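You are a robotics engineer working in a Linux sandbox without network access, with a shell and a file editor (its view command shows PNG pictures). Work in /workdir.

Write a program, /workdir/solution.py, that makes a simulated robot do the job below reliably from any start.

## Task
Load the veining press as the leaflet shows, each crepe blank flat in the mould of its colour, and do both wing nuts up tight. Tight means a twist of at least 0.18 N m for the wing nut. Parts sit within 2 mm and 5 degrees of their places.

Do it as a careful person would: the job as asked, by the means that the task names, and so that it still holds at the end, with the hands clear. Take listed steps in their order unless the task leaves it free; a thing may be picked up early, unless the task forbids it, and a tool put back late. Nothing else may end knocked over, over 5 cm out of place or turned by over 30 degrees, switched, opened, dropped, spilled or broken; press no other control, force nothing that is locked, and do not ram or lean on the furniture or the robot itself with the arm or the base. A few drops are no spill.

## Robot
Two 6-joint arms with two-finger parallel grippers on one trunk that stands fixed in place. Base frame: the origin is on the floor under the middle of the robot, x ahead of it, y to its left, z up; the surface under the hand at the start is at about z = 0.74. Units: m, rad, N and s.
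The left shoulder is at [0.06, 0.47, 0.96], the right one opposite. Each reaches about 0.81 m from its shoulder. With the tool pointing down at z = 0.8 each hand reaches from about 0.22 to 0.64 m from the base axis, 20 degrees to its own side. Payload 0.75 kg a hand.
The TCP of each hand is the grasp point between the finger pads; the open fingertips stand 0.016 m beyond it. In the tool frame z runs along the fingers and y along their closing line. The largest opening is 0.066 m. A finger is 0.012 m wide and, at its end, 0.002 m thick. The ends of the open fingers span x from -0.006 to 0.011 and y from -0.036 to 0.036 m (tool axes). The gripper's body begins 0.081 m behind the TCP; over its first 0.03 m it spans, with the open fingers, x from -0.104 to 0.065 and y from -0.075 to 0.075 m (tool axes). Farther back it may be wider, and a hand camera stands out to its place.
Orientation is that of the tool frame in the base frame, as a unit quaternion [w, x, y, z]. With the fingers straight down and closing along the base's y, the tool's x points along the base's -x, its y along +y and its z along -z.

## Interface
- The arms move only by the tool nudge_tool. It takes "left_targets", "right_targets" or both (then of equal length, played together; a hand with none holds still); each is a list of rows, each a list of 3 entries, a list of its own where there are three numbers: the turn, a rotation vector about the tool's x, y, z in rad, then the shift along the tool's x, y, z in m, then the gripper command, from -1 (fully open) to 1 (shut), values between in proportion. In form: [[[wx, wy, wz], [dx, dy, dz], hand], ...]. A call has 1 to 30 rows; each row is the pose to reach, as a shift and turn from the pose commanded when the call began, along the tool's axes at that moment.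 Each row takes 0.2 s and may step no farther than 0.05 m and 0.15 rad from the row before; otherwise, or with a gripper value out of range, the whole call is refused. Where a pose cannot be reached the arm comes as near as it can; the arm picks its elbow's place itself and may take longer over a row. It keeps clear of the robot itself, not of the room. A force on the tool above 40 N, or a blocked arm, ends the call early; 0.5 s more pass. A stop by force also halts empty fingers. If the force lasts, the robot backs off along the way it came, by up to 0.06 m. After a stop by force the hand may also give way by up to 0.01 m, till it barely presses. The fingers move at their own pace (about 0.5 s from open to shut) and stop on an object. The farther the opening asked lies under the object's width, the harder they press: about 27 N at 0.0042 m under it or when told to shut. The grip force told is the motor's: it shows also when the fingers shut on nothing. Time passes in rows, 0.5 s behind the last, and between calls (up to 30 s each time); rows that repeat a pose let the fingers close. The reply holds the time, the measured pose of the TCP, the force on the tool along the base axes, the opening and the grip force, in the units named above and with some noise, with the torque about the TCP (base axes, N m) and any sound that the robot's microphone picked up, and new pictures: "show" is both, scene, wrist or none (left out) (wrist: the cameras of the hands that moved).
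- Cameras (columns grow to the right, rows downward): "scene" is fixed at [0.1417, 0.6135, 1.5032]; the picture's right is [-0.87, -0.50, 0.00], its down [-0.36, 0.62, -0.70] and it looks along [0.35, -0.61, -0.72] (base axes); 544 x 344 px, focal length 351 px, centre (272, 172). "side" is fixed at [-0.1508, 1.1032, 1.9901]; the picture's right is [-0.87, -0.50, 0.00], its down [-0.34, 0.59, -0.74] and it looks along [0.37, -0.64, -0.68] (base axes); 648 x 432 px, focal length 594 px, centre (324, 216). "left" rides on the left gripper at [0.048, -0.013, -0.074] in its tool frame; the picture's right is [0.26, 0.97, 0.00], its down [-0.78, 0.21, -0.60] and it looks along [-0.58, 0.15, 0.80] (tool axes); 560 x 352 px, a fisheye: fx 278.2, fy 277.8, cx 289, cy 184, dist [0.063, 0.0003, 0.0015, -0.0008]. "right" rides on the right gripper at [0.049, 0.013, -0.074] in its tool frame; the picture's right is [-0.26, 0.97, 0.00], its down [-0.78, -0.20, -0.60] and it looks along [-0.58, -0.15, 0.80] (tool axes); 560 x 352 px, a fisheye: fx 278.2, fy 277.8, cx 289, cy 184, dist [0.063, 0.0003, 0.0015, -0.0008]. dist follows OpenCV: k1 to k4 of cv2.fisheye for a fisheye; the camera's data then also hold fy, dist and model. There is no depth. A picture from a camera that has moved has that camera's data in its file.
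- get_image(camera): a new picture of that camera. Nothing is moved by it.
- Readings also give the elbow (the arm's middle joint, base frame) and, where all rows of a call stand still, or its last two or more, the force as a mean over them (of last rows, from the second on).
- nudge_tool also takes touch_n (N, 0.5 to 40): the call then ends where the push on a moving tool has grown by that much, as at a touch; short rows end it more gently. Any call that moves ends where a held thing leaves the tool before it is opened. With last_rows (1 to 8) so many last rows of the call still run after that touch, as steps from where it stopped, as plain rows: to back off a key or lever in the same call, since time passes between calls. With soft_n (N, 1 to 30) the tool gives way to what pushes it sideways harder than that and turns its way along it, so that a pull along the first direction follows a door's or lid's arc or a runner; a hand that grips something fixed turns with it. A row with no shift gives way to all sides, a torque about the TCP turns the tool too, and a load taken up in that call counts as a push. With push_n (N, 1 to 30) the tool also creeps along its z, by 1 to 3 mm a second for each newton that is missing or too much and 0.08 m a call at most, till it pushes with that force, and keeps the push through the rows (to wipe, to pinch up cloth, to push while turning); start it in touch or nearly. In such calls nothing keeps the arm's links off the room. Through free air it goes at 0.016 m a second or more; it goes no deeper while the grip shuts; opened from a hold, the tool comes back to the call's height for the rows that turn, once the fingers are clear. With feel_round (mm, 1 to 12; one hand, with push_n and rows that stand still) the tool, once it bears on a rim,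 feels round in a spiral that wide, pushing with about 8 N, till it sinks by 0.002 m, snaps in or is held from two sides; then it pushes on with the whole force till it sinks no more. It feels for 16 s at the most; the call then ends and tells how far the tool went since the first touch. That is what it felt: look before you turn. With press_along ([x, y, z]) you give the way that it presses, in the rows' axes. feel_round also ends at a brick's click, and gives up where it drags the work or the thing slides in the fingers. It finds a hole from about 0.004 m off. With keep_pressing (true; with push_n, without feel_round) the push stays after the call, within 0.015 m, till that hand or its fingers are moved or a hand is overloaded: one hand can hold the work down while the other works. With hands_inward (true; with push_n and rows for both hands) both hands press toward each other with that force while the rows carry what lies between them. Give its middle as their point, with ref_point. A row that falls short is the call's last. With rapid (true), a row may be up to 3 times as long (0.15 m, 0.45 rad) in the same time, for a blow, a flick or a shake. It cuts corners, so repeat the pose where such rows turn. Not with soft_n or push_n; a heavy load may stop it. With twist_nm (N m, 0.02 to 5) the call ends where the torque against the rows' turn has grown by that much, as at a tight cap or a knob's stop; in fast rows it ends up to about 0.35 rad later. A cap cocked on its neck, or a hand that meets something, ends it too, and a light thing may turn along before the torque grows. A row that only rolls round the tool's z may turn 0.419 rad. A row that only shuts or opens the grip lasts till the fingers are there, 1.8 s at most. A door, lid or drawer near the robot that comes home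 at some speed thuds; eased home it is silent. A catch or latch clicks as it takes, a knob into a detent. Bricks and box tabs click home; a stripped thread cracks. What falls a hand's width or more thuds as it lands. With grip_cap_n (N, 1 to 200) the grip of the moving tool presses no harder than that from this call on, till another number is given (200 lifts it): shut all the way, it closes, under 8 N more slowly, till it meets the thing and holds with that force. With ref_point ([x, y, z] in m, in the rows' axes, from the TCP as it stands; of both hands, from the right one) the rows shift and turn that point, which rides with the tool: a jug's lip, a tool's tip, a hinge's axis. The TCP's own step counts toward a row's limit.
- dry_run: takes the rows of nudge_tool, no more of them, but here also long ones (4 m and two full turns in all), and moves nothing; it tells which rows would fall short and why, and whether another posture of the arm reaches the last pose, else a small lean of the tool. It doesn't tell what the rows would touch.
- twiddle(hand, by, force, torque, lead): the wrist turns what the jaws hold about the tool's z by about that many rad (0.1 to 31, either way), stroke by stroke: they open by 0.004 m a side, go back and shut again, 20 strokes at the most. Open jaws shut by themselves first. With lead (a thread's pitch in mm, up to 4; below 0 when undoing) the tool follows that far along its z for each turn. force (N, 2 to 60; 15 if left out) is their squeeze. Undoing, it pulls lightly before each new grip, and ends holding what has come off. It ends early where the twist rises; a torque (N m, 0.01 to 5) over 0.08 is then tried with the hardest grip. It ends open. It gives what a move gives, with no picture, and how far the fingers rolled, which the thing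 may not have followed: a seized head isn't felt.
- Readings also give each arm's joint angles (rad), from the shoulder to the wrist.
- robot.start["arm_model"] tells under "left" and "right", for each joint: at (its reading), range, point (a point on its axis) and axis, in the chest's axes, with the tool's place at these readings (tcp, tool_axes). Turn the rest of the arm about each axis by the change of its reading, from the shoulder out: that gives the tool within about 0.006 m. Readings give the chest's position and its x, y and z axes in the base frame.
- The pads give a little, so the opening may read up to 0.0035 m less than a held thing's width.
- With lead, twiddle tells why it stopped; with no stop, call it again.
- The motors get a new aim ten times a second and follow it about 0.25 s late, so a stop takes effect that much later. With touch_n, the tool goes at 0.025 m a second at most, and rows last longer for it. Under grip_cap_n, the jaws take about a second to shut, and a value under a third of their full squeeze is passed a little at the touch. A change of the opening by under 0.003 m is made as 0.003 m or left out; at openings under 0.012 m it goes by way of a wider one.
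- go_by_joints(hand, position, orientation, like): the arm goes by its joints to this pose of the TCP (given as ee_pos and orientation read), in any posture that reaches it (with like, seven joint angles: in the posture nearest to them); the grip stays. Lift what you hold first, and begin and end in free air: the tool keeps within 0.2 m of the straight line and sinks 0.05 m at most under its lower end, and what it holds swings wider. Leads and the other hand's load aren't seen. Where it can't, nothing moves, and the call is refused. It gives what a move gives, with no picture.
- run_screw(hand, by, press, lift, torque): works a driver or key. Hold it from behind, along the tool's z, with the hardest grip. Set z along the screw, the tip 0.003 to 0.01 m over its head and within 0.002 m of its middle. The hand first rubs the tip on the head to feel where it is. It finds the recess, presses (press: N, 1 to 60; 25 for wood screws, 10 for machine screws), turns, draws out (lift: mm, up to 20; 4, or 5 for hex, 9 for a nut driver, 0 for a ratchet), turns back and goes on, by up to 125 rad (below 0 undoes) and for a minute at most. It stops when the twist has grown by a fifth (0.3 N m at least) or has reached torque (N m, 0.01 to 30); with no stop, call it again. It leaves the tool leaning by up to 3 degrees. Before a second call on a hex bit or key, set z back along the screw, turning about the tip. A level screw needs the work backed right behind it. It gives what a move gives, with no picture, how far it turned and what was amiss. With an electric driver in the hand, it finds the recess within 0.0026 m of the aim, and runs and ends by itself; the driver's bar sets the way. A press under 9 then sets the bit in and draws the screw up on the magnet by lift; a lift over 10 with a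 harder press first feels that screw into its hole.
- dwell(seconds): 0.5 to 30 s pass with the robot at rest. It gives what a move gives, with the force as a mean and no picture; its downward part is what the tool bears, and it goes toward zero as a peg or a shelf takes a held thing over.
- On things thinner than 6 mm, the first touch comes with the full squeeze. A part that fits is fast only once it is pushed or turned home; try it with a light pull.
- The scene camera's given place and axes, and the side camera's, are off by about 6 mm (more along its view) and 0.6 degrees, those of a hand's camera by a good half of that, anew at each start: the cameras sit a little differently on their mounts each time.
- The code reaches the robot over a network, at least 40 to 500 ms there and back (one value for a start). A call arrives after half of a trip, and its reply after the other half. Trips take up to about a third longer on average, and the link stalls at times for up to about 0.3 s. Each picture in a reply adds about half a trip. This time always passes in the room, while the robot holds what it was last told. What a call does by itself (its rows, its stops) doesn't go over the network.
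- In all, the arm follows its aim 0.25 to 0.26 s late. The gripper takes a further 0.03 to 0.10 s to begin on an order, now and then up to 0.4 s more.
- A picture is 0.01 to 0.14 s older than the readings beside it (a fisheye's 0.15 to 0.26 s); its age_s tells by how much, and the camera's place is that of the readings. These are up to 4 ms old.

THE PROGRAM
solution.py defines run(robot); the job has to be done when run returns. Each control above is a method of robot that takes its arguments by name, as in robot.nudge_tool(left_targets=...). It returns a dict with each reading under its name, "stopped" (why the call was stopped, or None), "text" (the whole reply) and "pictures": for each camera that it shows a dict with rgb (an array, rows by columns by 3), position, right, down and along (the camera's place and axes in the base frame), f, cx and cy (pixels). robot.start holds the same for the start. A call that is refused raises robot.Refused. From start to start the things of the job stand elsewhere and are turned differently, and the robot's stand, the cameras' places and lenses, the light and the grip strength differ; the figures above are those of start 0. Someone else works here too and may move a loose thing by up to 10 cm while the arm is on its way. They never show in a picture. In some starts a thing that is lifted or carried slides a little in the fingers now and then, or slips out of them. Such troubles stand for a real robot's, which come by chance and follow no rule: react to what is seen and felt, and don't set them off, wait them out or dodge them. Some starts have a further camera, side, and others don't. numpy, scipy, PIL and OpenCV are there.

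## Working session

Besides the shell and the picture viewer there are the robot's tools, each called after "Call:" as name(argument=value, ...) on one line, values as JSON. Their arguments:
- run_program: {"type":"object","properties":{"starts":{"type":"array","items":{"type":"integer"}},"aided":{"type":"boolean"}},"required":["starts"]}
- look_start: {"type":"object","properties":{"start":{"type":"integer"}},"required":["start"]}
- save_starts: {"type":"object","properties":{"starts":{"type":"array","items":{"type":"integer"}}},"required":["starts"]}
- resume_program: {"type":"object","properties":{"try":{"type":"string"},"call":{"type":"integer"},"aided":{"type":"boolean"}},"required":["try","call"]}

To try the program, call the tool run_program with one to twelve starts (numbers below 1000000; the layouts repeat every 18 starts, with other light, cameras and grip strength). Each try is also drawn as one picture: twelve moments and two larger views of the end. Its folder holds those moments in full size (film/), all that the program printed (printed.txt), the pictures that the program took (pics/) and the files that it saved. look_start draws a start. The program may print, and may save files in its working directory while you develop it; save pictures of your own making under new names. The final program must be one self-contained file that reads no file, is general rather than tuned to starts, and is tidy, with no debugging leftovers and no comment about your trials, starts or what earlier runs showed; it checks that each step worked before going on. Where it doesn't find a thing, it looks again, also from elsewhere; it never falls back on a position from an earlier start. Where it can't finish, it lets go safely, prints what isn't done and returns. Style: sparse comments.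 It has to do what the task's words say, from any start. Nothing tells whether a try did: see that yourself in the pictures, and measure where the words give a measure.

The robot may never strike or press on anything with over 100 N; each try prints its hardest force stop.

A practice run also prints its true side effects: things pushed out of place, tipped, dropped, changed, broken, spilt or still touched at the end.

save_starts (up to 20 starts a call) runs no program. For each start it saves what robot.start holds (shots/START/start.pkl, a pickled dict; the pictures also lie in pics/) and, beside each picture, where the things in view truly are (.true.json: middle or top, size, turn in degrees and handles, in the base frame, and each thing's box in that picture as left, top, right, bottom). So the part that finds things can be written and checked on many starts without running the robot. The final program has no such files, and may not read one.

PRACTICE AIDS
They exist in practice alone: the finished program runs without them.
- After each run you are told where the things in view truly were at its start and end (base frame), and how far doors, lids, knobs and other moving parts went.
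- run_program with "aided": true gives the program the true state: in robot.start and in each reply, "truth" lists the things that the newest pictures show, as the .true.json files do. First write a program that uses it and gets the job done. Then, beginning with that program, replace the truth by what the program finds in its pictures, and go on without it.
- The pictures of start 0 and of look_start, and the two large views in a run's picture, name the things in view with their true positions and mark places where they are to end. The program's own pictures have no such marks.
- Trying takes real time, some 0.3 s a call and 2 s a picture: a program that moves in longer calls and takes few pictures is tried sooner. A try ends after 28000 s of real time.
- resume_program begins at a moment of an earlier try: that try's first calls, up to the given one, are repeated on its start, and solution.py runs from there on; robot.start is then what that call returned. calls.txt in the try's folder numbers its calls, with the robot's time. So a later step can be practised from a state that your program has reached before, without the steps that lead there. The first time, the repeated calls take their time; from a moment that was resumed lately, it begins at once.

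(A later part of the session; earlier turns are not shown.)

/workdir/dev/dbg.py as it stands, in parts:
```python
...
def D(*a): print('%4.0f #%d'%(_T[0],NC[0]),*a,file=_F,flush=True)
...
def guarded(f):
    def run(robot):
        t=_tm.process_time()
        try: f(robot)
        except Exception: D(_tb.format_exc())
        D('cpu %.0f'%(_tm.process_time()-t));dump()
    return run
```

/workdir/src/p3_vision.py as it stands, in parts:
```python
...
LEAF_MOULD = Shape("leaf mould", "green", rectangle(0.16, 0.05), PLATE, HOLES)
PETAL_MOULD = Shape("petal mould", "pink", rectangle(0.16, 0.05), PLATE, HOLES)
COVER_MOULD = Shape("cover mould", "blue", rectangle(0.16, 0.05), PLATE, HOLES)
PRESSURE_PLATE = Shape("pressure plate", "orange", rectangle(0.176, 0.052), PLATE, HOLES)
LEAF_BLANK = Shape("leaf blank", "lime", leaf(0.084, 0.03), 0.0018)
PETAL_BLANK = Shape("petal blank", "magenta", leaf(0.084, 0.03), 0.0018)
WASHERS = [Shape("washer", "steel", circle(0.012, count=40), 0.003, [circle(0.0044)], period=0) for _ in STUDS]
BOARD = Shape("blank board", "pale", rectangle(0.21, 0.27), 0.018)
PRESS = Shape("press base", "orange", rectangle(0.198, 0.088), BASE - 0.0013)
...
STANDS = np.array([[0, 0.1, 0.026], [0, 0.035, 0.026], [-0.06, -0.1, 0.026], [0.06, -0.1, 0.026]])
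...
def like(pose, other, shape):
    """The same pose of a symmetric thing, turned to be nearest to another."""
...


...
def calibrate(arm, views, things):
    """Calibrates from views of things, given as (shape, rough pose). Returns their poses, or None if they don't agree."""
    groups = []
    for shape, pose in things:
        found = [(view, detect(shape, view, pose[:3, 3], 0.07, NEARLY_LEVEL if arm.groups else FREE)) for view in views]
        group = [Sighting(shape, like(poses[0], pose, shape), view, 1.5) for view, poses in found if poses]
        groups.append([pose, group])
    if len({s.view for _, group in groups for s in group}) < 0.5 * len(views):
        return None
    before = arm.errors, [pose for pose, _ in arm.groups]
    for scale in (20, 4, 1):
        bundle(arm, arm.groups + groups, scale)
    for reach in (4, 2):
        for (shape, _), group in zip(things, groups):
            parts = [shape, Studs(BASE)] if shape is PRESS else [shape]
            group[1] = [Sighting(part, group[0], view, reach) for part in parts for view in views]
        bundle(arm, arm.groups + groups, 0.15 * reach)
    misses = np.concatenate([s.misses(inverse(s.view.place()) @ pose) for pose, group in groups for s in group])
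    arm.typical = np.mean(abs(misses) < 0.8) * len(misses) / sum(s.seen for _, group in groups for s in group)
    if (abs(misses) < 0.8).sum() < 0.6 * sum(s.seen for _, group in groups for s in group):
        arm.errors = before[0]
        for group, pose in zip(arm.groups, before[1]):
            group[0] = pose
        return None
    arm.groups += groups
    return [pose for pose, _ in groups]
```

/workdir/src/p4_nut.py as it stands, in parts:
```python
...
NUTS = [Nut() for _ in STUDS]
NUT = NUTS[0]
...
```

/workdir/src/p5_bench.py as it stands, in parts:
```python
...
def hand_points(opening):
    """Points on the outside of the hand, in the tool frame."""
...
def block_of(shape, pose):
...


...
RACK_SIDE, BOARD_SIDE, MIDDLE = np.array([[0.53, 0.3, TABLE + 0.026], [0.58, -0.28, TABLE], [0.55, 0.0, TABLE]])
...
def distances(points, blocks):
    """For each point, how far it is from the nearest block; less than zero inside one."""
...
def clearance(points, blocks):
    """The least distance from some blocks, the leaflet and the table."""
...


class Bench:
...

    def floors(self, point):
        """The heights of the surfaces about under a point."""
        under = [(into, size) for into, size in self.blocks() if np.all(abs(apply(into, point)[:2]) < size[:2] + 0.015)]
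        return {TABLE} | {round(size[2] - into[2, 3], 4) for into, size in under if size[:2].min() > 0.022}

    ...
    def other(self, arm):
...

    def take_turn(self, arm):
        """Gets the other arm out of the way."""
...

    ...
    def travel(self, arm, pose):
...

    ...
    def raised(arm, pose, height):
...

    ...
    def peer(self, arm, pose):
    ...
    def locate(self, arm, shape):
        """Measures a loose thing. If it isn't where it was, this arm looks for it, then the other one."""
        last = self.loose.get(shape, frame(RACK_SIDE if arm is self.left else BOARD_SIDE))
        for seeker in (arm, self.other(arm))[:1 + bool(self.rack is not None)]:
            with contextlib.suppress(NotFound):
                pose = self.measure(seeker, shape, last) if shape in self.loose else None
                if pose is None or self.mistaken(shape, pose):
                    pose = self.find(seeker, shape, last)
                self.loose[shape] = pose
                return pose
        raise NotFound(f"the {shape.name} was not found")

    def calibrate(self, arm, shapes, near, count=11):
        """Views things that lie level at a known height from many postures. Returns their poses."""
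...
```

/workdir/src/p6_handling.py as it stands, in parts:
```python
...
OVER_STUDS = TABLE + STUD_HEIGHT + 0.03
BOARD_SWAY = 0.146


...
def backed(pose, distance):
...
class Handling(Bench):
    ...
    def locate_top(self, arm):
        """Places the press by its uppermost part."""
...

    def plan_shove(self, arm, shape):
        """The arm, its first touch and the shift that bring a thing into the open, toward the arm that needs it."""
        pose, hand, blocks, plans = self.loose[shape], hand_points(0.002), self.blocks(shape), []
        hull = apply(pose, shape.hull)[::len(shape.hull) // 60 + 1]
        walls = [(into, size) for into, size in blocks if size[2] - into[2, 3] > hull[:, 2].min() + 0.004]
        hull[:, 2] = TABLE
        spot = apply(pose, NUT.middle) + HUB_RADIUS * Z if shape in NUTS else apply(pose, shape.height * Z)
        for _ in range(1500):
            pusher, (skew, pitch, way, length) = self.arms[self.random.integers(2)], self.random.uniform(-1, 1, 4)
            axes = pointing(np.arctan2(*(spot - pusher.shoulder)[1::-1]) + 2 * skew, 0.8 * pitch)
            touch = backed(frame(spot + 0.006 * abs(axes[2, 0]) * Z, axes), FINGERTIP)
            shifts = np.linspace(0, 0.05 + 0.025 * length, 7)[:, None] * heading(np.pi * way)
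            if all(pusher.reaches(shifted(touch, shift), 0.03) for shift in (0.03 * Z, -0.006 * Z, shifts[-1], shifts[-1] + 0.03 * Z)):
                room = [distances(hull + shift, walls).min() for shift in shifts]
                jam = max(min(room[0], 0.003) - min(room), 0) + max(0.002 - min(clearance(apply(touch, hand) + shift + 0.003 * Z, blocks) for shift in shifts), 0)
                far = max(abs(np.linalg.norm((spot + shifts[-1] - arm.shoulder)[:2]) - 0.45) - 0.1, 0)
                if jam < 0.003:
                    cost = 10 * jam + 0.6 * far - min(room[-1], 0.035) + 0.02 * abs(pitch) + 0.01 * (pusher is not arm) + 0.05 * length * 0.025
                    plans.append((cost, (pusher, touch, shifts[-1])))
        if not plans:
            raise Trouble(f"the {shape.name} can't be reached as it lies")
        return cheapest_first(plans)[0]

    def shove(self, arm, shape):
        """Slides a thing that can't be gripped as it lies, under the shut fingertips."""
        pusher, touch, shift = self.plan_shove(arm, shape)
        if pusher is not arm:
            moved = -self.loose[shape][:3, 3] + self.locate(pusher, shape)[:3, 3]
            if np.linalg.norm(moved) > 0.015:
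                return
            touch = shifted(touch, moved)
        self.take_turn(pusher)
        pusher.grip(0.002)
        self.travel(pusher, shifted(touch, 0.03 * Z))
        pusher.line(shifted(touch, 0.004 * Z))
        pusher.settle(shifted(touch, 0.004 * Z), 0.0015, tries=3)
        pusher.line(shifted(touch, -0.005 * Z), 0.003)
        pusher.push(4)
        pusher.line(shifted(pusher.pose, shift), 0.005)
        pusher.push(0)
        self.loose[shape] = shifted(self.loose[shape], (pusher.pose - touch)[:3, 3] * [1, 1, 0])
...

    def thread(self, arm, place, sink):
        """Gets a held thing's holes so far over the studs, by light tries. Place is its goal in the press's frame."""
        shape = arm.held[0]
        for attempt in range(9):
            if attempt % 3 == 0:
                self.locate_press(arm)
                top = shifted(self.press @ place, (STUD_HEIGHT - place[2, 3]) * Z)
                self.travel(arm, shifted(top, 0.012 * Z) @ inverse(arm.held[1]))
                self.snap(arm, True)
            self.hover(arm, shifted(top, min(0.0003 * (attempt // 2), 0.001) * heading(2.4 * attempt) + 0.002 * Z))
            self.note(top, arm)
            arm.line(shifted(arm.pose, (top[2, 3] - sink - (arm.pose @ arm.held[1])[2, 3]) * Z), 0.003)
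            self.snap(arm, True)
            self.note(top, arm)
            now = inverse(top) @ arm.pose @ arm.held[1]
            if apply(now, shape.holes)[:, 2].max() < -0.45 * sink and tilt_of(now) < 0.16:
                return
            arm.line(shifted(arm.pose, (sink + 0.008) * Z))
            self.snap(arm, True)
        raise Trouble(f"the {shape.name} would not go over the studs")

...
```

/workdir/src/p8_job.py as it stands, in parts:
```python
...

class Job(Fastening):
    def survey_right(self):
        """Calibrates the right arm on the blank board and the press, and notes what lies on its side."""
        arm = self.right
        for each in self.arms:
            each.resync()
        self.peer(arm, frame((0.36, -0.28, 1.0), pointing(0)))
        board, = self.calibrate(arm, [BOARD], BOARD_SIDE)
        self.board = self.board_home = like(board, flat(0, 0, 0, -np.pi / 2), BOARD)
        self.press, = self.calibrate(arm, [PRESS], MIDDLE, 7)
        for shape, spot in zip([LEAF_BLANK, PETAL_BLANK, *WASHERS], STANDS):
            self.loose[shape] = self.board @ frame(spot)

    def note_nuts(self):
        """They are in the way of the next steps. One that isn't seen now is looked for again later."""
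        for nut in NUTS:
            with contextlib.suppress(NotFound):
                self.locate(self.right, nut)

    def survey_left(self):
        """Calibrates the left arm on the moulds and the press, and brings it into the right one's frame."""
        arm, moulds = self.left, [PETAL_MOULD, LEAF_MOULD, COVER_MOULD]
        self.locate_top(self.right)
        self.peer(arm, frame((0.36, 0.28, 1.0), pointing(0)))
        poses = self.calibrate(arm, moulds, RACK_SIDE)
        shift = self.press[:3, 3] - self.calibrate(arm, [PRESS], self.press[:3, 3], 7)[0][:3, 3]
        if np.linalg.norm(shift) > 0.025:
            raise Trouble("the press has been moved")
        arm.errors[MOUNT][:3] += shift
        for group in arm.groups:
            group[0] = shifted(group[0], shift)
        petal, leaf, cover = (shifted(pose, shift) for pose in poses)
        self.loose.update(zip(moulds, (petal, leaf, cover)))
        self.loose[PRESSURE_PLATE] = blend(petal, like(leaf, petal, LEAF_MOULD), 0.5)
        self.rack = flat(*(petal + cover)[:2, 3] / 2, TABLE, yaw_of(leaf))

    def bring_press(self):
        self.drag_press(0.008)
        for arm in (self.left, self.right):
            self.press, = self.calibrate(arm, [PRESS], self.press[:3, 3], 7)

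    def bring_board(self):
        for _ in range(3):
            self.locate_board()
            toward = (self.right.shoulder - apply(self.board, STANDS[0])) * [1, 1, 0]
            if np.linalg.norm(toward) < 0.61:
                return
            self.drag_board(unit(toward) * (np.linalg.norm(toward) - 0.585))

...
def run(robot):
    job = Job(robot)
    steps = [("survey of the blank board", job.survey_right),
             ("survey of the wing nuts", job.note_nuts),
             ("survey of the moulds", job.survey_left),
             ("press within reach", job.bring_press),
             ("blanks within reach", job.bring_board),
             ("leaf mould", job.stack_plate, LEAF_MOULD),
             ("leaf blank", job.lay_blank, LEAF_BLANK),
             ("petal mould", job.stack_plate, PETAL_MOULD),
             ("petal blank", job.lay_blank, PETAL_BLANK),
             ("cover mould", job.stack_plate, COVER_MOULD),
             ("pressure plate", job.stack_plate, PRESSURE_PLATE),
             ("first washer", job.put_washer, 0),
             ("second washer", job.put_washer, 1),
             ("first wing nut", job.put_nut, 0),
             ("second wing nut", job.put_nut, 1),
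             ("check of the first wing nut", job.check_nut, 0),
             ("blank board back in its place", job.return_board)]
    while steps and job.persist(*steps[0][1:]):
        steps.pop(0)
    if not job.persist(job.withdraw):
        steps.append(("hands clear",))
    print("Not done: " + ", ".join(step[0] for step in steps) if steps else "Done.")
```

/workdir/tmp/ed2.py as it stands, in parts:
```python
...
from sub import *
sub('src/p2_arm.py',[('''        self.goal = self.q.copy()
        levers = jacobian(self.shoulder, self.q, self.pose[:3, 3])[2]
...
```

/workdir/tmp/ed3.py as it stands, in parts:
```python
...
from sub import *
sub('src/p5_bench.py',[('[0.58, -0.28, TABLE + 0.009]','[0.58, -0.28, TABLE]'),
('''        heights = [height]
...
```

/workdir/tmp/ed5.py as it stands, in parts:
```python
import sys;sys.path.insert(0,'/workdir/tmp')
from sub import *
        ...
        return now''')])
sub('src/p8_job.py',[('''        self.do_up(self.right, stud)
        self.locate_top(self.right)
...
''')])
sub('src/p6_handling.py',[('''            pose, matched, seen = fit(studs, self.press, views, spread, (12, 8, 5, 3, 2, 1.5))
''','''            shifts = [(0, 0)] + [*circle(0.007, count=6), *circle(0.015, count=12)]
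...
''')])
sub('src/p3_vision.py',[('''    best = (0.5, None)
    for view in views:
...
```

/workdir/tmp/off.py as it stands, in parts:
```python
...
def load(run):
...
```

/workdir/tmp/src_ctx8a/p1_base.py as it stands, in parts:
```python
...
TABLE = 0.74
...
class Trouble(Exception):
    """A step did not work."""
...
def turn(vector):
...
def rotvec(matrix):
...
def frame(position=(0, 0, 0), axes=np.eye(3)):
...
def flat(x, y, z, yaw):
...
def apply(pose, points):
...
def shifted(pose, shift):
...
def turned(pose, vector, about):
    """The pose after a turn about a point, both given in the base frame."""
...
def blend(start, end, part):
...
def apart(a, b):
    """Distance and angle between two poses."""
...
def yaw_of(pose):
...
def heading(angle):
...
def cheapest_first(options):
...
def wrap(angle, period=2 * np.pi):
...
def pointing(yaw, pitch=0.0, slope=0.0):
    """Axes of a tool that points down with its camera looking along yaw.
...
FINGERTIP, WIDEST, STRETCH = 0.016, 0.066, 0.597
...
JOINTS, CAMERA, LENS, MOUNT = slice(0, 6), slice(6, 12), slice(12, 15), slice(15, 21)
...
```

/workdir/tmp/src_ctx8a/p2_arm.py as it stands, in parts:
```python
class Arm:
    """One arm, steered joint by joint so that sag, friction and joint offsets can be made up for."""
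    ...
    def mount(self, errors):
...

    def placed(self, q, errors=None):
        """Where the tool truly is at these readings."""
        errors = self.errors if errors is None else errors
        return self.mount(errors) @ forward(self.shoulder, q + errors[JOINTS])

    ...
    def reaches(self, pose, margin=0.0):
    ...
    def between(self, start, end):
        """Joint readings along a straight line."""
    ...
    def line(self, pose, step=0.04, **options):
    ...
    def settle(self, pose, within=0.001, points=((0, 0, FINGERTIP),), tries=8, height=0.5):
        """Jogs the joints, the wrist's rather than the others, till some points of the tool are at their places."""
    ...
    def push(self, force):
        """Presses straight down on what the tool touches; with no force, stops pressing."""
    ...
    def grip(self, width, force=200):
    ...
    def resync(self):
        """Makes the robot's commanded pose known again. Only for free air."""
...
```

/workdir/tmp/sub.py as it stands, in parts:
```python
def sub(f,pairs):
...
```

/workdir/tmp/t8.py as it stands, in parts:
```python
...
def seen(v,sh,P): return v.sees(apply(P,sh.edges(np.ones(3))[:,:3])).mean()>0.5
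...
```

```bash
cd /workdir; cat > tmp/ed.py <<'E'
import sys;sys.path.insert(0,'/workdir/tmp')
from sub import *
sub('src/p3_vision.py',[
("""    arm.groups += groups
""","""    arm.groups += groups
    for view in views:
        del view.tones, view.image, view.tints
"""),
])
between('src/p8_job.py','class Job(Fastening):','    def bring_press(self):','''class Job(Fastening):
    def survey_right(self):
        """Calibrates the right arm on the blank board and the press."""
        for arm in self.arms:
            arm.resync()
        self.peer(self.right, frame((0.36, -0.28, 1.0), pointing(0)))
        board, = self.calibrate(self.right, [BOARD], BOARD_SIDE)
        self.board = like(board, flat(0, 0, 0, -np.pi / 2), BOARD)
        self.press, = self.calibrate(self.right, [PRESS], MIDDLE, 7)

    def survey_left(self):
        """Calibrates the left arm on the moulds."""
        self.peer(self.left, frame((0.36, 0.28, 1.0), pointing(0)))
        self.loose.update(zip(MOULDS, self.calibrate(self.left, MOULDS, RACK_SIDE)))

    def join_arms(self):
        """Finds the offsets of the two waists, which only show as a disagreement about the press, and notes the parts."""
        self.locate_top(self.right)
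        before, (seen,) = self.press, self.calibrate(self.left, [PRESS], self.press[:3, 3], 7)
        self.locate_top(self.right)
        if apart(before, self.press)[0] > 0.008:
            raise Trouble("the press has been moved")
        slopes = [arm.sign * np.r_[np.cross(Z, seen[:3, 3] - arm.shoulder)[:2], 0.5] for arm in self.arms]
        miss = np.r_[(self.press - seen)[:2, 3], 0.5 * wrap(yaw_of(self.press) - yaw_of(seen), np.pi)]
        left, right = map(Arm.swivel, self.arms, np.linalg.lstsq(np.transpose(slopes), miss, rcond=None)[0])
        self.press, self.board = right @ self.press, right @ self.board
        self.board_home = self.board
        petal, leaf, cover = (left @ self.loose[mould] for mould in MOULDS)
        self.loose.update(zip(MOULDS, (petal, leaf, cover)))
        self.loose[PRESSURE_PLATE] = blend(petal, like(leaf, petal, LEAF_MOULD), 0.5)
        self.rack = flat(*(petal + cover)[:2, 3] / 2, TABLE, yaw_of(leaf))
        for shape, spot in zip([LEAF_BLANK, PETAL_BLANK, *WASHERS], STANDS):
            self.loose[shape] = self.board @ frame(spot)

    def note_nuts(self):
        """They are in the way of the next steps. One that isn't seen now is looked for again later."""
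        for nut in NUTS:
            with contextlib.suppress(NotFound):
                self.locate(self.right, nut)

''')
sub('src/p8_job.py',[
("""             ("survey of the wing nuts", job.note_nuts),
             ("survey of the moulds", job.survey_left),
""","""             ("survey of the moulds", job.survey_left),
             ("survey of the press", job.join_arms),
             ("survey of the wing nuts", job.note_nuts),
"""),
])
sub('src/p3_vision.py',[("LEAF_BLANK = ","MOULDS = [PETAL_MOULD, LEAF_MOULD, COVER_MOULD]\nLEAF_BLANK = ")])
sub('src/p2_arm.py',[("""    def placed(self""",'''    def swivel(self, angle):
        """Corrects the waist's zero. Returns the motion that this gives all that the arm has measured."""
        before = self.mount(self.errors)
        self.errors[MOUNT][3:] = rotvec(turn(angle * Z) @ before[:3, :3])
        motion = turned(np.eye(4), angle * Z, self.shoulder)
        for group in self.groups:
            group[0] = motion @ group[0]
        return motion

    def placed(self''')])
sub('src/p5_bench.py',[("""        for seeker in (arm, self.other(arm))[:1 + bool(self.rack is not None)]:""","""        for seeker in (arm, self.other(arm)):""")])
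between('src/p6_handling.py','    def plan_shove(','    def thread(','''    def plan_shove(self, arm, shape):
        """The arm, its first touch and the shift that bring a thing into the open, toward the arm that needs it."""
        pose, hand, blocks, plans = self.loose[shape], hand_points(RAKE), self.blocks(shape), []
        hull = apply(pose, shape.hull)[::len(shape.hull) // 60 + 1]
        floor = max(height for height in self.floors(pose[:3, 3], 0) if height < hull[:, 2].min() + 0.004)
        walls = [(into, size) for into, size in blocks if size[2] - into[2, 3] > floor + 0.004]
        hull[:, 2] = TABLE
        for _ in range(3000):
            pusher, (skew, pitch, way, length, behind) = self.arms[self.random.integers(2)], self.random.uniform(-1, 1, 5)
            way, spot = heading(np.pi * way), apply(pose, shape.height * Z)
            if shape in NUTS:
                spot = np.r_[apply(pose, NUT.middle)[:2], floor] - (0.03 + 0.015 * behind) * way
            axes = pointing(np.arctan2(*(spot - pusher.shoulder)[1::-1]) + 2 * skew, 0.9 * pitch)
            touch = backed(frame(spot + 0.006 * abs(axes[2, 0]) * Z, axes), FINGERTIP)
            shifts = np.linspace(0, 0.05 + 0.025 * length, 7)[:, None] * way
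            if not all(pusher.reaches(shifted(touch, shift), 0.03) for shift in (0.03 * Z, -0.006 * Z, shifts[-1], shifts[-1] + 0.03 * Z)):
                continue
            points, room = apply(touch, hand), [distances(hull + shift, walls).min() for shift in shifts]
            jam = max(min(room[0], 0.003) - min(room), 0) + max(0.002 - min(clearance(points + shift + 0.003 * Z, blocks) for shift in shifts), 0)
            far = max(abs(np.linalg.norm((pose[:3, 3] + shifts[-1] - arm.shoulder)[:2]) - 0.45) - 0.1, 0)
            cost = 10 * jam + 0.6 * far - min(room[-1], 0.035) + 0.02 * abs(pitch) + 0.01 * (pusher is not arm) + 0.001 * length
            gap = distances(points, [block_of(shape, pose)]).min() if shape in NUTS else 0.003
            if jam < 0.003 and gap > 0.002:
                plans.append((cost + gap + 0.02 * abs(axes[:, 1] @ way) * (shape in NUTS), (pusher, touch, shifts[-1] + gap * way)))
        if not plans:
            raise Trouble(f"the {shape.name} can't be reached as it lies")
        return cheapest_first(plans)[0]

    def shove(self, arm, shape):
        """Slides a thing that can't be gripped as it lies: a flat one under the fingertips, a nut ahead of them."""
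        pusher, touch, shift = self.plan_shove(arm, shape)
        if pusher is not arm:
            moved = -self.loose[shape][:3, 3] + self.locate(pusher, shape)[:3, 3]
            if np.linalg.norm(moved) > 0.02:
                return
            touch = shifted(touch, moved)
        self.take_turn(pusher)
        pusher.grip(RAKE)
        self.travel(pusher, shifted(touch, 0.03 * Z))
        pusher.line(shifted(touch, 0.004 * Z))
        pusher.settle(shifted(touch, 0.004 * Z), 0.0015, tries=3)
        pusher.line(shifted(touch, -0.005 * Z), 0.003)
        pusher.push(1 if shape in NUTS else 4)
        pusher.line(shifted(pusher.pose, shift), 0.005)
        pusher.push(0)
        self.loose[shape] = shifted(self.loose[shape], 0.8 * (pusher.pose - touch)[:3, 3] * [1, 1, 0])
        pusher.line(shifted(pusher.pose, 0.01 * Z), 0.004)
        pusher.line(self.raised(pusher, pusher.target, OVER_STUDS))
        pusher.grip(WIDEST)

''')
sub('src/p6_handling.py',[("BOARD_SWAY = 0.146\n","BOARD_SWAY, RAKE = 0.146, 0.012\n")])
sub('src/p5_bench.py',[("    def floors(self, point):","    def floors(self, point, reach=0.015):"),("size[:2] + 0.015)]","size[:2] + reach)]")])
E
python3 tmp/ed.py; ./build.sh dev/dbg.py dev/setup.py dev/full.py; sed -n '/put_washer_1 OK/,$p' runs/059_start15/dbg.txt | grep -v "   hold" | head -60 | cut -c1-150
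```

```text
1509 #708 == put_washer_1 OK
1524 #715 measure right wing nut -> (456.6 -288.9 766.1 yaw -174.3 tilt 90.0 roll -18)
1524 #715 pick wing nut at (456.6 -288.9 766.1 yaw -174.3 tilt 90.0 roll -18) toolz [ 0.29  0.03 -0.96] tooly [ 0.1 -1.  -0. ] seat [ 0.02  6.   16.  
1545 #725    held wing nut m 0.78 moved [ 4.14 -1.27  0.62  1.74 -4.65  0.09]
1545 #725    picked open 10.8 vs plan [ 3.54 -0.47  0.67  1.4  -4.84  0.22]
1555 #729 measure right pressure plate -> (303.2 -17.8 804.0 yaw 162.1 tilt 0.0 roll -0)
1555 #729 locate_top right (303.2 -17.8 740.0 yaw 162.1 tilt 0.0 roll -0) moved [ 0.49 -0.72  0.16] strain -0.015
1555 #729 setting_down nut (303.2 -17.8 821.6 yaw -164.6 tilt 27.0 roll 2) toolz [-0.18  0.87 -0.45] q [0.76 0.59 1.97 1.8  0.88 2.18]
1575 #737 put_aside right -> None
1596 #745 measure right wing nut -> (301.7 -21.3 817.3 yaw -168.1 tilt 0.0 roll 0)
1596 #745 pick wing nut at (301.7 -21.3 817.3 yaw -168.1 tilt 0.0 roll 0) toolz [ 0.  0. -1.] tooly [-0.21  0.98  0.  ] seat [ 0.  0. 19.]
1618 #756    picked open 14.9 vs plan [ 0.54  0.16  0.13 -1.23 -0.68 -0.7 ]
1624 #758    held wing nut m 0.63 moved [-0.05 -1.22  4.41  3.59 23.04 -1.3 ]
1630 #760 locate_press right (302.7 -17.4 740.0 yaw 162.0 tilt 0.0 roll -0) moved [-0.44  0.42 -0.09] strain -0.016
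1639 #762    held wing nut m 0.58 moved [ 0.   -0.05 -0.   -0.    0.    0.05]
1656 #775    at [-0.88 -0.75  2.09] open 14.6
1658 #777    held wing nut m 0.57 moved [ 0.06 -0.08  0.   -0.    0.   -0.52]
1658 #777    at [-0.14 -0.83 -5.29] open 14.6
1658 #777 !! TROUBLE a wing nut has tipped in the fingers
1673 #783 measure right pressure plate -> (303.4 -17.6 804.0 yaw 162.2 tilt 0.0 roll 0)
1673 #783 locate_top right (303.4 -17.6 740.0 yaw 162.2 tilt 0.0 roll 0) moved [ 0.71 -0.23  0.12] strain -0.015
1673 #783 setting_down nut (303.4 -17.6 818.0 yaw -62.8 tilt 0.0 roll 0) toolz [-0.2   0.32 -0.92] q [ 0.92  0.59  1.52  0.48  0.94 -1.37]
1689 #791 put_aside right -> None
1690 #792 recover right -> None
1704 #799 measure right wing nut -> (301.3 -20.2 817.4 yaw 124.8 tilt 0.0 roll -0)
1704 #799 pick wing nut at (301.3 -20.2 817.4 yaw 124.8 tilt 0.0 roll 0) toolz [ 0.  0. -1.] tooly [-0.82 -0.57  0.  ] seat [ 0.  0. 19.]
1721 #808    picked open 14.9 vs plan [-1.11 -0.2  -0.51  0.03 -0.09  0.02]
1730 #812    held wing nut m 0.59 moved [ 0.09 -0.18 -0.    0.   -0.    0.59]
1730 #812 locate_press right (302.8 -17.4 740.0 yaw 162.0 tilt 0.0 roll -0) moved [-0.65  0.19 -0.12] strain -0.015
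1746 #818    at [-0.15  0.2   1.12] open 14.9
1750 #821    held wing nut m 0.59 moved [ 0.01  0.05 -0.   -0.   -0.   -0.01]
1750 #821    at [-0.08 -0.45 -6.85] open 14.9
1784 #835 nut_on_stud right -> (239.4 1.3 826.9 yaw -87.1 tilt 0.0 roll 0)
1971 #944   STOP right stopped in row 9 (right hand): the torque grew by the amount asked; the commanded pose is now the measured one
1978 #949 run_down right -> True
1993 #956 nut_on_stud right -> (236.2 -3.3 820.9 yaw -156.9 tilt 0.0 roll 0)
2026 #981 tighten True [0.1, 0.09, 0.06, -0.15, 0.05, 0.15, 0.22, 0.25, 0.34, 0.38, 0.44] idle 0.06
2026 #981 == put_nut_0 OK
2045 #989 measure right wing nut -> None
2065 #997 measure right wing nut -> (542.2 -367.7 739.9 yaw -15.6 tilt 0.0 roll 0)
2065 #997 find right wing nut -> (542.2 -367.7 739.9 yaw -15.6 tilt 0.0 roll 0)
2078 #1001 measure right blank board -> (510.7 -249.1 740.0 yaw -98.2 tilt 0.0 roll 0)
2096 #1011 drag right -> (-1.0 26.9 5.4 yaw -0.2 tilt 0.6 roll -0)
2106 #1016 measure right blank board -> (516.7 -230.7 740.0 yaw -101.2 tilt 0.0 roll 0)
2120 #1023 measure right wing nut -> (542.2 -368.0 740.1 yaw -15.3 tilt 0.0 roll 0)
2120 #1023 pick wing nut at (542.2 -368.0 740.1 yaw -15.3 tilt 0.0 roll 0) toolz [ 0.  0. -1.] tooly [0.26 0.96 0.  ] seat [ 0.  0. 19.]
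2139 #1031    picked open 14.9 vs plan [-0.2  -0.31  0.98  0.03  0.13  0.92]
2145 #1033    held wing nut m 0.59 moved [-0.09 -0.06 -0.01 -0.   -0.01 -0.31]
2152 #1035 locate_press right (300.7 -17.5 740.0 yaw 162.0 tilt 0.0 roll -0) moved [1.36 6.01 0.  ] strain -0.016
2160 #1037    held wing nut m 0.56 moved [ 0.1  -0.05 -0.    0.   -0.01  0.42]
2167 #1042    at [-0.25  0.11  1.97] open 14.9
2172 #1046    held wing nut m 0.59 moved [-0.02  0.06 -0.01 -0.   -0.01  0.19]
2172 #1046    at [-0.57 -0.02 -6.97] open 14.9
2203 #1060 nut_on_stud right -> (363.4 -38.8 827.3 yaw -102.6 tilt 0.0 roll 0)
2420 #1189   STOP right stopped in row 7 (right hand): the torque grew by the amount asked; the commanded pose is now the measured one
2427 #1194 run_down right -> True
2443 #1201 nut_on_stud right -> (360.3 -47.5 820.7 yaw -149.8 tilt 0.0 roll -0)
2477 #1225 tighten True [0.1, 0.08, 0.05, 0.03, 0.03, 0.14, 0.29, 0.27, 0.31, 0.35, 0.4, 0.44] idle 0.05
2477 #1225 == put_nut_1 OK
2494 #1232 nut_on_stud right -> (235.7 -4.8 820.8 yaw -175.3 tilt 0.0 roll -0)
```

```bash
cd /workdir; cat > tmp/ed.py <<'E'
import sys;sys.path.insert(0,'/workdir/tmp')
from sub import *
sub('src/p6_handling.py',[("""        floor = max(height for height in self.floors(pose[:3, 3], 0) if height < hull[:, 2].min() + 0.004)
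        walls = [(into, size) for into, size in blocks if size[2] - into[2, 3] > floor + 0.004]
""","""        floor = hull[:, 2].min()
        walls = [(into, size) for into, size in blocks if size[2] - into[2, 3] > floor + 0.004]
""")])
sub('src/p5_bench.py',[("    def floors(self, point, reach=0.015):","    def floors(self, point):"),("size[:2] + reach)]","size[:2] + 0.015)]")])
E
python3 tmp/ed.py; cat >> dev/dbg.py <<'E'
_sw=Arm.swivel
def _sww(self,a): D('swivel',self.side,'%.1f deg'%np.degrees(a));return _sw(self,a)
Arm.swivel=_sww
E
sed -i "s/D('cpu %.0f'%(_tm.process_time()-t));dump()/import resource;D('cpu %.0f'%(_tm.process_time()-t),'MB',resource.getrusage(0).ru_maxrss\/\/1024);dump()/" dev/dbg.py; ./build.sh dev/dbg.py dev/setup.py dev/full.py
```

```text
(no output)
```

Call:
run_program(starts=[2,7,8,11,12,16], aided=true)

```text
start 2: the program ran to its end; ended at 2359 s after 1183 calls; force stops 0; side effects: none; picture: runs/060_start2/film.png
truly, at the start (base frame, m): veining press base middle [0.496, -0.048, 0.788], turned 35.0 degrees; leaf mould middle [0.598, 0.229, 0.773], turned -87.0 degrees; wired leaf blank middle [0.677, -0.269, 0.767], turned -88.0 degrees; petal mould middle [0.446, 0.221, 0.773], turned -87.0 degrees; wired petal blank middle [0.612, -0.272, 0.767], turned -88.0 degrees; cover mould middle [0.674, 0.233, 0.773], turned -87.0 degrees; pressure plate middle [0.522, 0.225, 0.773], turned -87.0 degrees; thick washer middle [0.474, -0.217, 0.767], turned -88.0 degrees; thick washer middle [0.479, -0.337, 0.767], turned -88.0 degrees; wing nut middle [0.693, -0.334, 0.766], turned -175.0 degrees; wing nut middle [0.541, -0.394, 0.75], turned -179.0 degrees; blank board middle [0.577, -0.273, 0.755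], turned -88.0 degrees; mould board middle [0.56, 0.227, 0.753], turned -87.0 degrees; blue linen napkin middle [0.527, -0.56, 0.76], its own corners [[0.514, -0.562, 0.741], [0.455, -0.616, 0.741], [0.544, -0.592, 0.787], [0.643, -0.537, 0.741]], 16% lying open
truly, at the end (base frame, m): veining press base middle [0.31, -0.039, 0.788], turned -6.0 degrees; leaf mould middle [0.31, -0.039, 0.769], turned 174.0 degrees; wired leaf blank middle [0.311, -0.039, 0.773], turned -7.0 degrees; petal mould middle [0.31, -0.039, 0.783], turned 174.0 degrees; wired petal blank middle [0.309, -0.039, 0.787], turned -7.0 degrees; cover mould middle [0.31, -0.038, 0.797], turned 173.0 degrees; pressure plate middle [0.31, -0.04, 0.811], turned 174.0 degrees; thick washer middle [0.375, -0.047, 0.819], turned 59.0 degrees; wing nut middle [0.244, -0.032, 0.831], turned 5.0 degrees; wing nut middle [0.375, -0.046, 0.831], turned -11.0 degrees; blue linen napkin middle [0.527, -0.56, 0.76], its own corners [[0.514, -0.562, 0.741], [0.455, -0.616, 0.741], [0.544, -0.592, 0.787], [0.643, -0.537, 0.741]], 16% lying open; blank board middle [0.571, -0.273, 0.755], turned -90.0 degrees; mould board middle [0.56, 0.227, 0.753], turned -87.0 degrees; yellow t-shirt middle [0.568, 0.618, 0.775], its own corners (two of the hem, then the upper outer ends) [[0.628, 0.643, 0.741], [0.578, 0.596, 0.741], [0.464, 0.63, 0.742], [0.544, 0.658, 0.741]], the middle of its top edge [0.553, 0.639, 0.817], 17% lying open
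Trouble: the left arm does not reach
Trouble: the pressure plate is not in the fingers as it was
Trouble: the right arm was stopped on its way
Trouble: the right arm does not reach
Done.

start 7: the program ran to its end; ended at 2634 s after 1289 calls; force stops 0; side effects: none; picture: runs/060_start7/film.png
truly, at the start (base frame, m): veining press base middle [0.591, 0.035, 0.788], turned -55.0 degrees; leaf mould middle [0.567, 0.282, 0.773], turned -84.0 degrees; wired leaf blank middle [0.691, -0.347, 0.767], turned -90.0 degrees; petal mould middle [0.416, 0.266, 0.773], turned -84.0 degrees; wired petal blank middle [0.626, -0.347, 0.767], turned -90.0 degrees; cover mould middle [0.643, 0.29, 0.773], turned -84.0 degrees; pressure plate middle [0.492, 0.274, 0.773], turned -84.0 degrees; thick washer middle [0.491, -0.287, 0.767], turned -90.0 degrees; thick washer middle [0.491, -0.407, 0.767], turned -90.0 degrees; wing nut middle [0.608, -0.166, 0.748], turned -178.0 degrees; wing nut middle [0.511, -0.357, 0.766], turned 68.0 degrees; blank board middle [0.591, -0.347, 0.755], turned -90.0 degrees; mould board middle [0.529, 0.278, 0.753], turned -84.0 degrees; blue linen napkin middle [0.527, -0.61, 0.76], its own corners [[0.514, -0.612, 0.741], [0.455, -0.666, 0.741], [0.544, -0.642, 0.787], [0.643, -0.587, 0.741]], 16% lying open
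truly, at the end (base frame, m): veining press base middle [0.311, -0.049, 0.788], turned -180.0 degrees; leaf mould middle [0.311, -0.05, 0.769], turned -180.0 degrees; wired leaf blank middle [0.311, -0.049, 0.773], turned 0.0 degrees; petal mould middle [0.311, -0.05, 0.783], turned -180.0 degrees; wired petal blank middle [0.31, -0.051, 0.787], turned 1.0 degrees; cover mould middle [0.311, -0.049, 0.797], turned -180.0 degrees; pressure plate middle [0.311, -0.05, 0.811], turned -180.0 degrees; thick washer middle [0.377, -0.05, 0.819], turned 48.0 degrees; thick washer middle [0.246, -0.05, 0.819], turned 67.0 degrees; wing nut middle [0.377, -0.049, 0.831], turned -163.0 degrees; wing nut middle [0.245, -0.05, 0.831], turned 3.0 degrees; mould board middle [0.529, 0.278, 0.753], turned -84.0 degrees; blank board middle [0.586, -0.348, 0.755], turned -93.0 degrees; yellow t-shirt middle [0.568, 0.568, 0.775], its own corners (two of the hem, then the upper outer ends) [[0.628, 0.593, 0.741], [0.578, 0.546, 0.741], [0.464, 0.58, 0.742], [0.544, 0.608, 0.741]], the middle of its top edge [0.553, 0.589, 0.817], 17% lying open; blue linen napkin middle [0.527, -0.61, 0.76], its own corners [[0.514, -0.612, 0.741], [0.455, -0.666, 0.741], [0.544, -0.642, 0.787], [0.643, -0.587, 0.741]], 16% lying open
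Done.

start 8: the program ran to its end; ended at 2182 s after 1213 calls; force stops 0; side effects: none; picture: runs/060_start8/film.png
truly, at the start (base frame, m): veining press base middle [0.581, 0.029, 0.788], turned 179.0 degrees; leaf mould middle [0.557, 0.275, 0.773], turned -78.0 degrees; wired leaf blank middle [0.676, -0.292, 0.767], turned -84.0 degrees; petal mould middle [0.408, 0.244, 0.773], turned -78.0 degrees; wired petal blank middle [0.612, -0.298, 0.767], turned -84.0 degrees; cover mould middle [0.631, 0.291, 0.773], turned -78.0 degrees; pressure plate middle [0.482, 0.26, 0.773], turned -78.0 degrees; thick washer middle [0.472, -0.251, 0.767], turned -84.0 degrees; thick washer middle [0.483, -0.371, 0.767], turned -84.0 degrees; wing nut middle [0.714, -0.369, 0.766], turned -135.0 degrees; wing nut middle [0.55, -0.407, 0.766], turned -66.0 degrees; blank board middle [0.577, -0.301, 0.755], turned -84.0 degrees; blue linen napkin middle [0.527, -0.61, 0.76], its own corners [[0.514, -0.612, 0.741], [0.455, -0.666, 0.741], [0.544, -0.642, 0.787], [0.643, -0.587, 0.741]], 16% lying open; mould board middle [0.519, 0.267, 0.753], turned -78.0 degrees
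truly, at the end (base frame, m): veining press base middle [0.313, -0.008, 0.788], turned 163.0 degrees; leaf mould middle [0.312, -0.008, 0.769], turned 162.0 degrees; wired leaf blank middle [0.312, -0.008, 0.773], turned -18.0 degrees; petal mould middle [0.312, -0.009, 0.783], turned 162.0 degrees; wired petal blank middle [0.312, -0.009, 0.787], turned -18.0 degrees; cover mould middle [0.312, -0.007, 0.797], turned 162.0 degrees; pressure plate middle [0.312, -0.009, 0.811], turned 162.0 degrees; thick washer middle [0.25, 0.011, 0.819], turned 31.0 degrees; thick washer middle [0.375, -0.028, 0.819], turned 19.0 degrees; wing nut middle [0.25, 0.012, 0.831], turned 2.0 degrees; wing nut middle [0.375, -0.028, 0.831], turned -23.0 degrees; mould board middle [0.519, 0.267, 0.753], turned -78.0 degrees; blank board middle [0.573, -0.302, 0.755], turned -86.0 degrees; blue linen napkin middle [0.527, -0.61, 0.76], its own corners [[0.514, -0.612, 0.741], [0.455, -0.666, 0.741], [0.544, -0.642, 0.787], [0.643, -0.587, 0.741]], 16% lying open; yellow t-shirt middle [0.568, 0.568, 0.775], its own corners (two of the hem, then the upper outer ends) [[0.628, 0.593, 0.741], [0.578, 0.546, 0.741], [0.464, 0.58, 0.742], [0.544, 0.608, 0.741]], the middle of its top edge [0.553, 0.589, 0.817], 17% lying open
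Trouble: a wing nut has tipped in the fingers
Done.

start 11: the program ran to its end; ended at 1957 s after 1098 calls; force stops 0; side effects: none; picture: runs/060_start11/film.png
truly, at the start (base frame, m): veining press base middle [0.53, -0.037, 0.788], turned 9.0 degrees; leaf mould middle [0.593, 0.287, 0.773], turned -89.0 degrees; wired leaf blank middle [0.675, -0.351, 0.767], turned -99.0 degrees; petal mould middle [0.441, 0.284, 0.773], turned -89.0 degrees; wired petal blank middle [0.61, -0.341, 0.767], turned -99.0 degrees; cover mould middle [0.669, 0.288, 0.773], turned -89.0 degrees; pressure plate middle [0.517, 0.285, 0.773], turned -89.0 degrees; thick washer middle [0.487, -0.26, 0.767], turned -99.0 degrees; thick washer middle [0.468, -0.379, 0.767], turned -99.0 degrees; wing nut middle [0.596, -0.433, 0.766], turned 122.0 degrees; wing nut middle [0.518, -0.328, 0.766], turned 93.0 degrees; mould board middle [0.555, 0.286, 0.753], turned -89.0 degrees; blank board middle [0.576, -0.335, 0.755], turned -99.0 degrees
truly, at the end (base frame, m): veining press base middle [0.315, -0.016, 0.788], turned -29.0 degrees; leaf mould middle [0.316, -0.016, 0.769], turned 151.0 degrees; wired leaf blank middle [0.315, -0.016, 0.773], turned 151.0 degrees; petal mould middle [0.315, -0.015, 0.783], turned 150.0 degrees; wired petal blank middle [0.314, -0.016, 0.787], turned 151.0 degrees; cover mould middle [0.315, -0.015, 0.797], turned -30.0 degrees; pressure plate middle [0.316, -0.017, 0.811], turned 151.0 degrees; thick washer middle [0.258, 0.016, 0.819], turned 63.0 degrees; thick washer middle [0.373, -0.049, 0.819], turned 49.0 degrees; wing nut middle [0.373, -0.048, 0.831], turned -8.0 degrees; wing nut middle [0.258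, 0.016, 0.831], turned 8.0 degrees; mould board middle [0.555, 0.286, 0.753], turned -89.0 degrees; blank board middle [0.574, -0.336, 0.755], turned -103.0 degrees; yellow t-shirt middle [0.568, 0.568, 0.775], its own corners (two of the hem, then the upper outer ends) [[0.628, 0.593, 0.741], [0.578, 0.546, 0.741], [0.464, 0.58, 0.742], [0.544, 0.608, 0.741]], the middle of its top edge [0.552, 0.589, 0.817], 17% lying open; blue linen napkin middle [0.527, -0.61, 0.76], its own corners [[0.515, -0.612, 0.741], [0.455, -0.666, 0.741], [0.544, -0.642, 0.787], [0.643, -0.587, 0.741]], 16% lying open
Done.

start 12: the program ran to its end; ended at 2500 s after 1160 calls; force stops 0; side effects: none; picture: runs/060_start12/film.png
truly, at the start (base frame, m): veining press base middle [0.602, -0.088, 0.788], turned 11.0 degrees; leaf mould middle [0.556, 0.261, 0.773], turned -117.0 degrees; wired leaf blank middle [0.681, -0.296, 0.767], turned -89.0 degrees; petal mould middle [0.42, 0.329, 0.773], turned -117.0 degrees; wired petal blank middle [0.616, -0.297, 0.767], turned -89.0 degrees; cover mould middle [0.624, 0.227, 0.773], turned -117.0 degrees; pressure plate middle [0.488, 0.295, 0.773], turned -117.0 degrees; thick washer middle [0.48, -0.238, 0.767], turned -89.0 degrees; thick washer middle [0.482, -0.358, 0.767], turned -89.0 degrees; wing nut middle [0.575, -0.22, 0.766], turned 158.0 degrees; wing nut middle [0.542, -0.318, 0.766], turned -102.0 degrees; mould board middle [0.522, 0.278, 0.753], turned -117.0 degrees; blank board middle [0.581, -0.297, 0.755], turned -89.0 degrees; blue linen napkin middle [0.527, -0.61, 0.76], its own corners [[0.514, -0.612, 0.741], [0.455, -0.666, 0.741], [0.544, -0.642, 0.787], [0.643, -0.587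, 0.741]], 16% lying open
truly, at the end (base frame, m): veining press base middle [0.31, -0.021, 0.788], turned -19.0 degrees; leaf mould middle [0.309, -0.021, 0.769], turned 161.0 degrees; wired leaf blank middle [0.309, -0.021, 0.773], turned -20.0 degrees; petal mould middle [0.309, -0.021, 0.783], turned 160.0 degrees; wired petal blank middle [0.309, -0.021, 0.787], turned -20.0 degrees; cover mould middle [0.31, -0.022, 0.797], turned 161.0 degrees; pressure plate middle [0.31, -0.022, 0.811], turned 161.0 degrees; thick washer middle [0.248, 0.001, 0.819], turned 79.0 degrees; thick washer middle [0.371, -0.043, 0.819], turned 59.0 degrees; wing nut middle [0.247, 0.001, 0.831], turned 9.0 degrees; wing nut middle [0.372, -0.043, 0.831], turned -7.0 degrees; mould board middle [0.522, 0.278, 0.753], turned -117.0 degrees; blank board middle [0.577, -0.296, 0.755], turned -90.0 degrees; yellow t-shirt middle [0.568, 0.568, 0.775], its own corners (two of the hem, then the upper outer ends) [[0.628, 0.593, 0.741], [0.578, 0.546, 0.741], [0.464, 0.58, 0.742], [0.544, 0.608, 0.741]], the middle of its top edge [0.553, 0.589, 0.817], 17% lying open; blue linen napkin middle [0.527, -0.61, 0.76], its own corners [[0.514, -0.612, 0.741], [0.455, -0.666, 0.741], [0.544, -0.642, 0.787], [0.643, -0.587, 0.741]], 16% lying open
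Trouble: the studs were not found
Done.

start 16: the program ran to its end; ended at 2149 s after 1098 calls; force stops 0; side effects: none; picture: runs/060_start16/film.png
truly, at the start (base frame, m): veining press base middle [0.582, 0.131, 0.788], turned 10.0 degrees; leaf mould middle [0.572, 0.391, 0.773], turned -80.0 degrees; wired leaf blank middle [0.675, -0.262, 0.767], turned -100.0 degrees; petal mould middle [0.422, 0.364, 0.773], turned -80.0 degrees; wired petal blank middle [0.611, -0.251, 0.767], turned -100.0 degrees; cover mould middle [0.647, 0.404, 0.773], turned -80.0 degrees; pressure plate middle [0.497, 0.377, 0.773], turned -80.0 degrees; thick washer middle [0.488, -0.17, 0.767], turned -100.0 degrees; thick washer middle [0.468, -0.288, 0.767], turned -100.0 degrees; wing nut middle [0.605, -0.131, 0.751], turned 48.0 degrees; wing nut middle [0.452, -0.328, 0.766], turned 155.0 degrees; blank board middle [0.576, -0.246, 0.755], turned -100.0 degrees; blue linen napkin middle [0.527, -0.51, 0.76], its own corners [[0.514, -0.512, 0.741], [0.455, -0.566, 0.741], [0.544, -0.542, 0.787], [0.643, -0.487, 0.741]], 16% lying open
truly, at the end (base frame, m): veining press base middle [0.306, -0.017, 0.788], turned -29.0 degrees; leaf mould middle [0.307, -0.017, 0.769], turned 151.0 degrees; wired leaf blank middle [0.306, -0.016, 0.773], turned 151.0 degrees; petal mould middle [0.307, -0.017, 0.783], turned 151.0 degrees; wired petal blank middle [0.307, -0.016, 0.787], turned 150.0 degrees; cover mould middle [0.307, -0.017, 0.797], turned 151.0 degrees; pressure plate middle [0.306, -0.017, 0.811], turned 151.0 degrees; thick washer middle [0.249, 0.015, 0.819], turned 64.0 degrees; thick washer middle [0.364, -0.049, 0.819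], turned 45.0 degrees; wing nut middle [0.249, 0.015, 0.831], turned -179.0 degrees; wing nut middle [0.364, -0.049, 0.831], turned -10.0 degrees; blue linen napkin middle [0.527, -0.51, 0.76], its own corners [[0.514, -0.512, 0.741], [0.455, -0.566, 0.741], [0.544, -0.542, 0.787], [0.643, -0.487, 0.741]], 16% lying open; mould board middle [0.535, 0.384, 0.753], turned -80.0 degrees; blank board middle [0.576, -0.244, 0.755], turned -103.0 degrees; yellow t-shirt middle [0.568, 0.668, 0.775], its own corners (two of the hem, then the upper outer ends) [[0.628, 0.693, 0.741], [0.578, 0.646, 0.741], [0.464, 0.68, 0.742], [0.544, 0.708, 0.741]], the middle of its top edge [0.553, 0.689, 0.817], 17% lying open
Done.
```

```bash
cd /workdir; python3 - <<'E'
import json
d=json.load(open('shots/0/pics/000_side.true.json'))
for t in (d if isinstance(d,list) else d.get('things',d)): print(json.dumps(t)[:330])
E
ls tmp | grep -i -E "leaf|lf" | head; for s in 2 7 8 11 12 16; do echo "--- $s"; grep -E "!!|held thing|swivel|shove|cpu" runs/060_start$s/dbg.txt | cut -c1-130; done
```

```text
{"name": "veining press base", "centre": [0.572, 0.012, 0.788], "size": [0.2, 0.09, 0.096], "yaw": 27.0, "tilt": 0, "foot_top_z": [0.74, 0.836], "box": [261, 206, 330, 242]}
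{"name": "leaf mould", "centre": [0.555, 0.334, 0.773], "size": [0.16, 0.05, 0.014], "yaw": -81.0, "tilt": 0, "foot_top_z": [0.766, 0.78], "box": [214, 272, 259, 324]}
{"name": "wired leaf blank", "centre": [0.673, -0.246, 0.767], "size": [0.084, 0.03, 0.003], "yaw": -100.0, "tilt": 0, "foot_top_z": [0.766, 0.769], "box": [302, 164, 319, 175]}
{"name": "petal mould", "centre": [0.405, 0.311, 0.773], "size": [0.16, 0.05, 0.014], "yaw": -81.0, "tilt": 0, "foot_top_z": [0.766, 0.78], "box": [268, 288, 310, 342]}
{"name": "wired petal blank", "centre": [0.609, -0.234, 0.767], "size": [0.084, 0.03, 0.003], "yaw": -100.0, "tilt": 0, "foot_top_z": [0.766, 0.769], "box": [317, 171, 334, 183]}
{"name": "cover mould", "centre": [0.63, 0.346, 0.773], "size": [0.16, 0.05, 0.014], "yaw": -81.0, "tilt": 0, "foot_top_z": [0.766, 0.78], "box": [188, 265, 234, 316]}
{"name": "pressure plate", "centre": [0.48, 0.322, 0.773], "size": [0.176, 0.052, 0.014], "yaw": -81.0, "tilt": 0, "foot_top_z": [0.766, 0.78], "box": [238, 278, 286, 336]}
{"name": "thick washer", "centre": [0.487, -0.152, 0.767], "size": [0.024, 0.024, 0.003], "yaw": -100.0, "tilt": 0, "foot_top_z": [0.766, 0.769], "box": [343, 200, 350, 206]}
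{"name": "thick washer", "centre": [0.466, -0.27, 0.767], "size": [0.024, 0.024, 0.003], "yaw": -100.0, "tilt": 0, "foot_top_z": [0.766, 0.769]}
{"name": "wing nut", "centre": [0.637, -0.146, 0.766], "size": [0.039, 0.016, 0.021], "yaw": -91.0, "tilt": 90, "foot_top_z": [0.758, 0.774], "box": [301, 186, 310, 194]}
{"name": "wing nut", "centre": [0.545, -0.324, 0.766], "size": [0.039, 0.016, 0.021], "yaw": 115.0, "tilt": 90, "foot_top_z": [0.758, 0.774], "box": [352, 165, 359, 173]}
{"name": "blank board", "centre": [0.575, -0.228, 0.755], "size": [0.21, 0.27, 0.031], "yaw": -100.0, "tilt": 0, "foot_top_z": [0.74, 0.771], "box": [282, 153, 380, 222]}
{"name": "blue linen napkin", "centre": [0.527, -0.51, 0.76], "corners": [[0.432, -0.561, 0.753], [0.572, -0.572, 0.763], [0.643, -0.487, 0.741], [0.475, -0.452, 0.754]], "top_z": 0.799, "own_corners": [[0.514, -0.512, 0.741], [0.455, -0.566, 0.741], [0.544, -0.542, 0.787], [0.643, -0.487, 0.741]], "lies_open": 0.16, "box": [357
outline_leaf.npy
--- 2
 256 #106 swivel left -0.1 deg
 256 #106 swivel right -0.8 deg
1022 #443 !! TROUBLE the left arm does not reach
1156 #518   STOP left stopped in row 5 (left hand): the held thing left the tool; the commanded pose is now the measured one
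1158 #520 !! TROUBLE the pressure plate is not in the fingers as it was
1422 #659   STOP right stopped in row 14 (right hand): the held thing left the tool; the commanded pose is now the measured one
1423 #660 !! TROUBLE the right arm was stopped on its way
1587 #738 !! TROUBLE the right arm does not reach
2359 #1183 cpu 135 MB 338
--- 7
 277 #114 swivel left 0.5 deg
 277 #114 swivel right 0.2 deg
2633 #1289 cpu 141 MB 336
--- 8
 254 #108 swivel left -2.1 deg
 254 #108 swivel right -2.4 deg
1745 #932 !! TROUBLE a wing nut has tipped in the fingers
2182 #1213 cpu 125 MB 337
--- 11
 253 #108 swivel left -0.6 deg
 253 #108 swivel right 2.1 deg
1957 #1098 cpu 104 MB 338
--- 12
 296 #113 swivel left -0.7 deg
 296 #113 swivel right -1.1 deg
1299 #557 !! TROUBLE the studs were not found
2500 #1160 cpu 109 MB 334
--- 16
 254 #104 swivel left -0.6 deg
 254 #104 swivel right -1.6 deg
2149 #1098 cpu 148 MB 313
```

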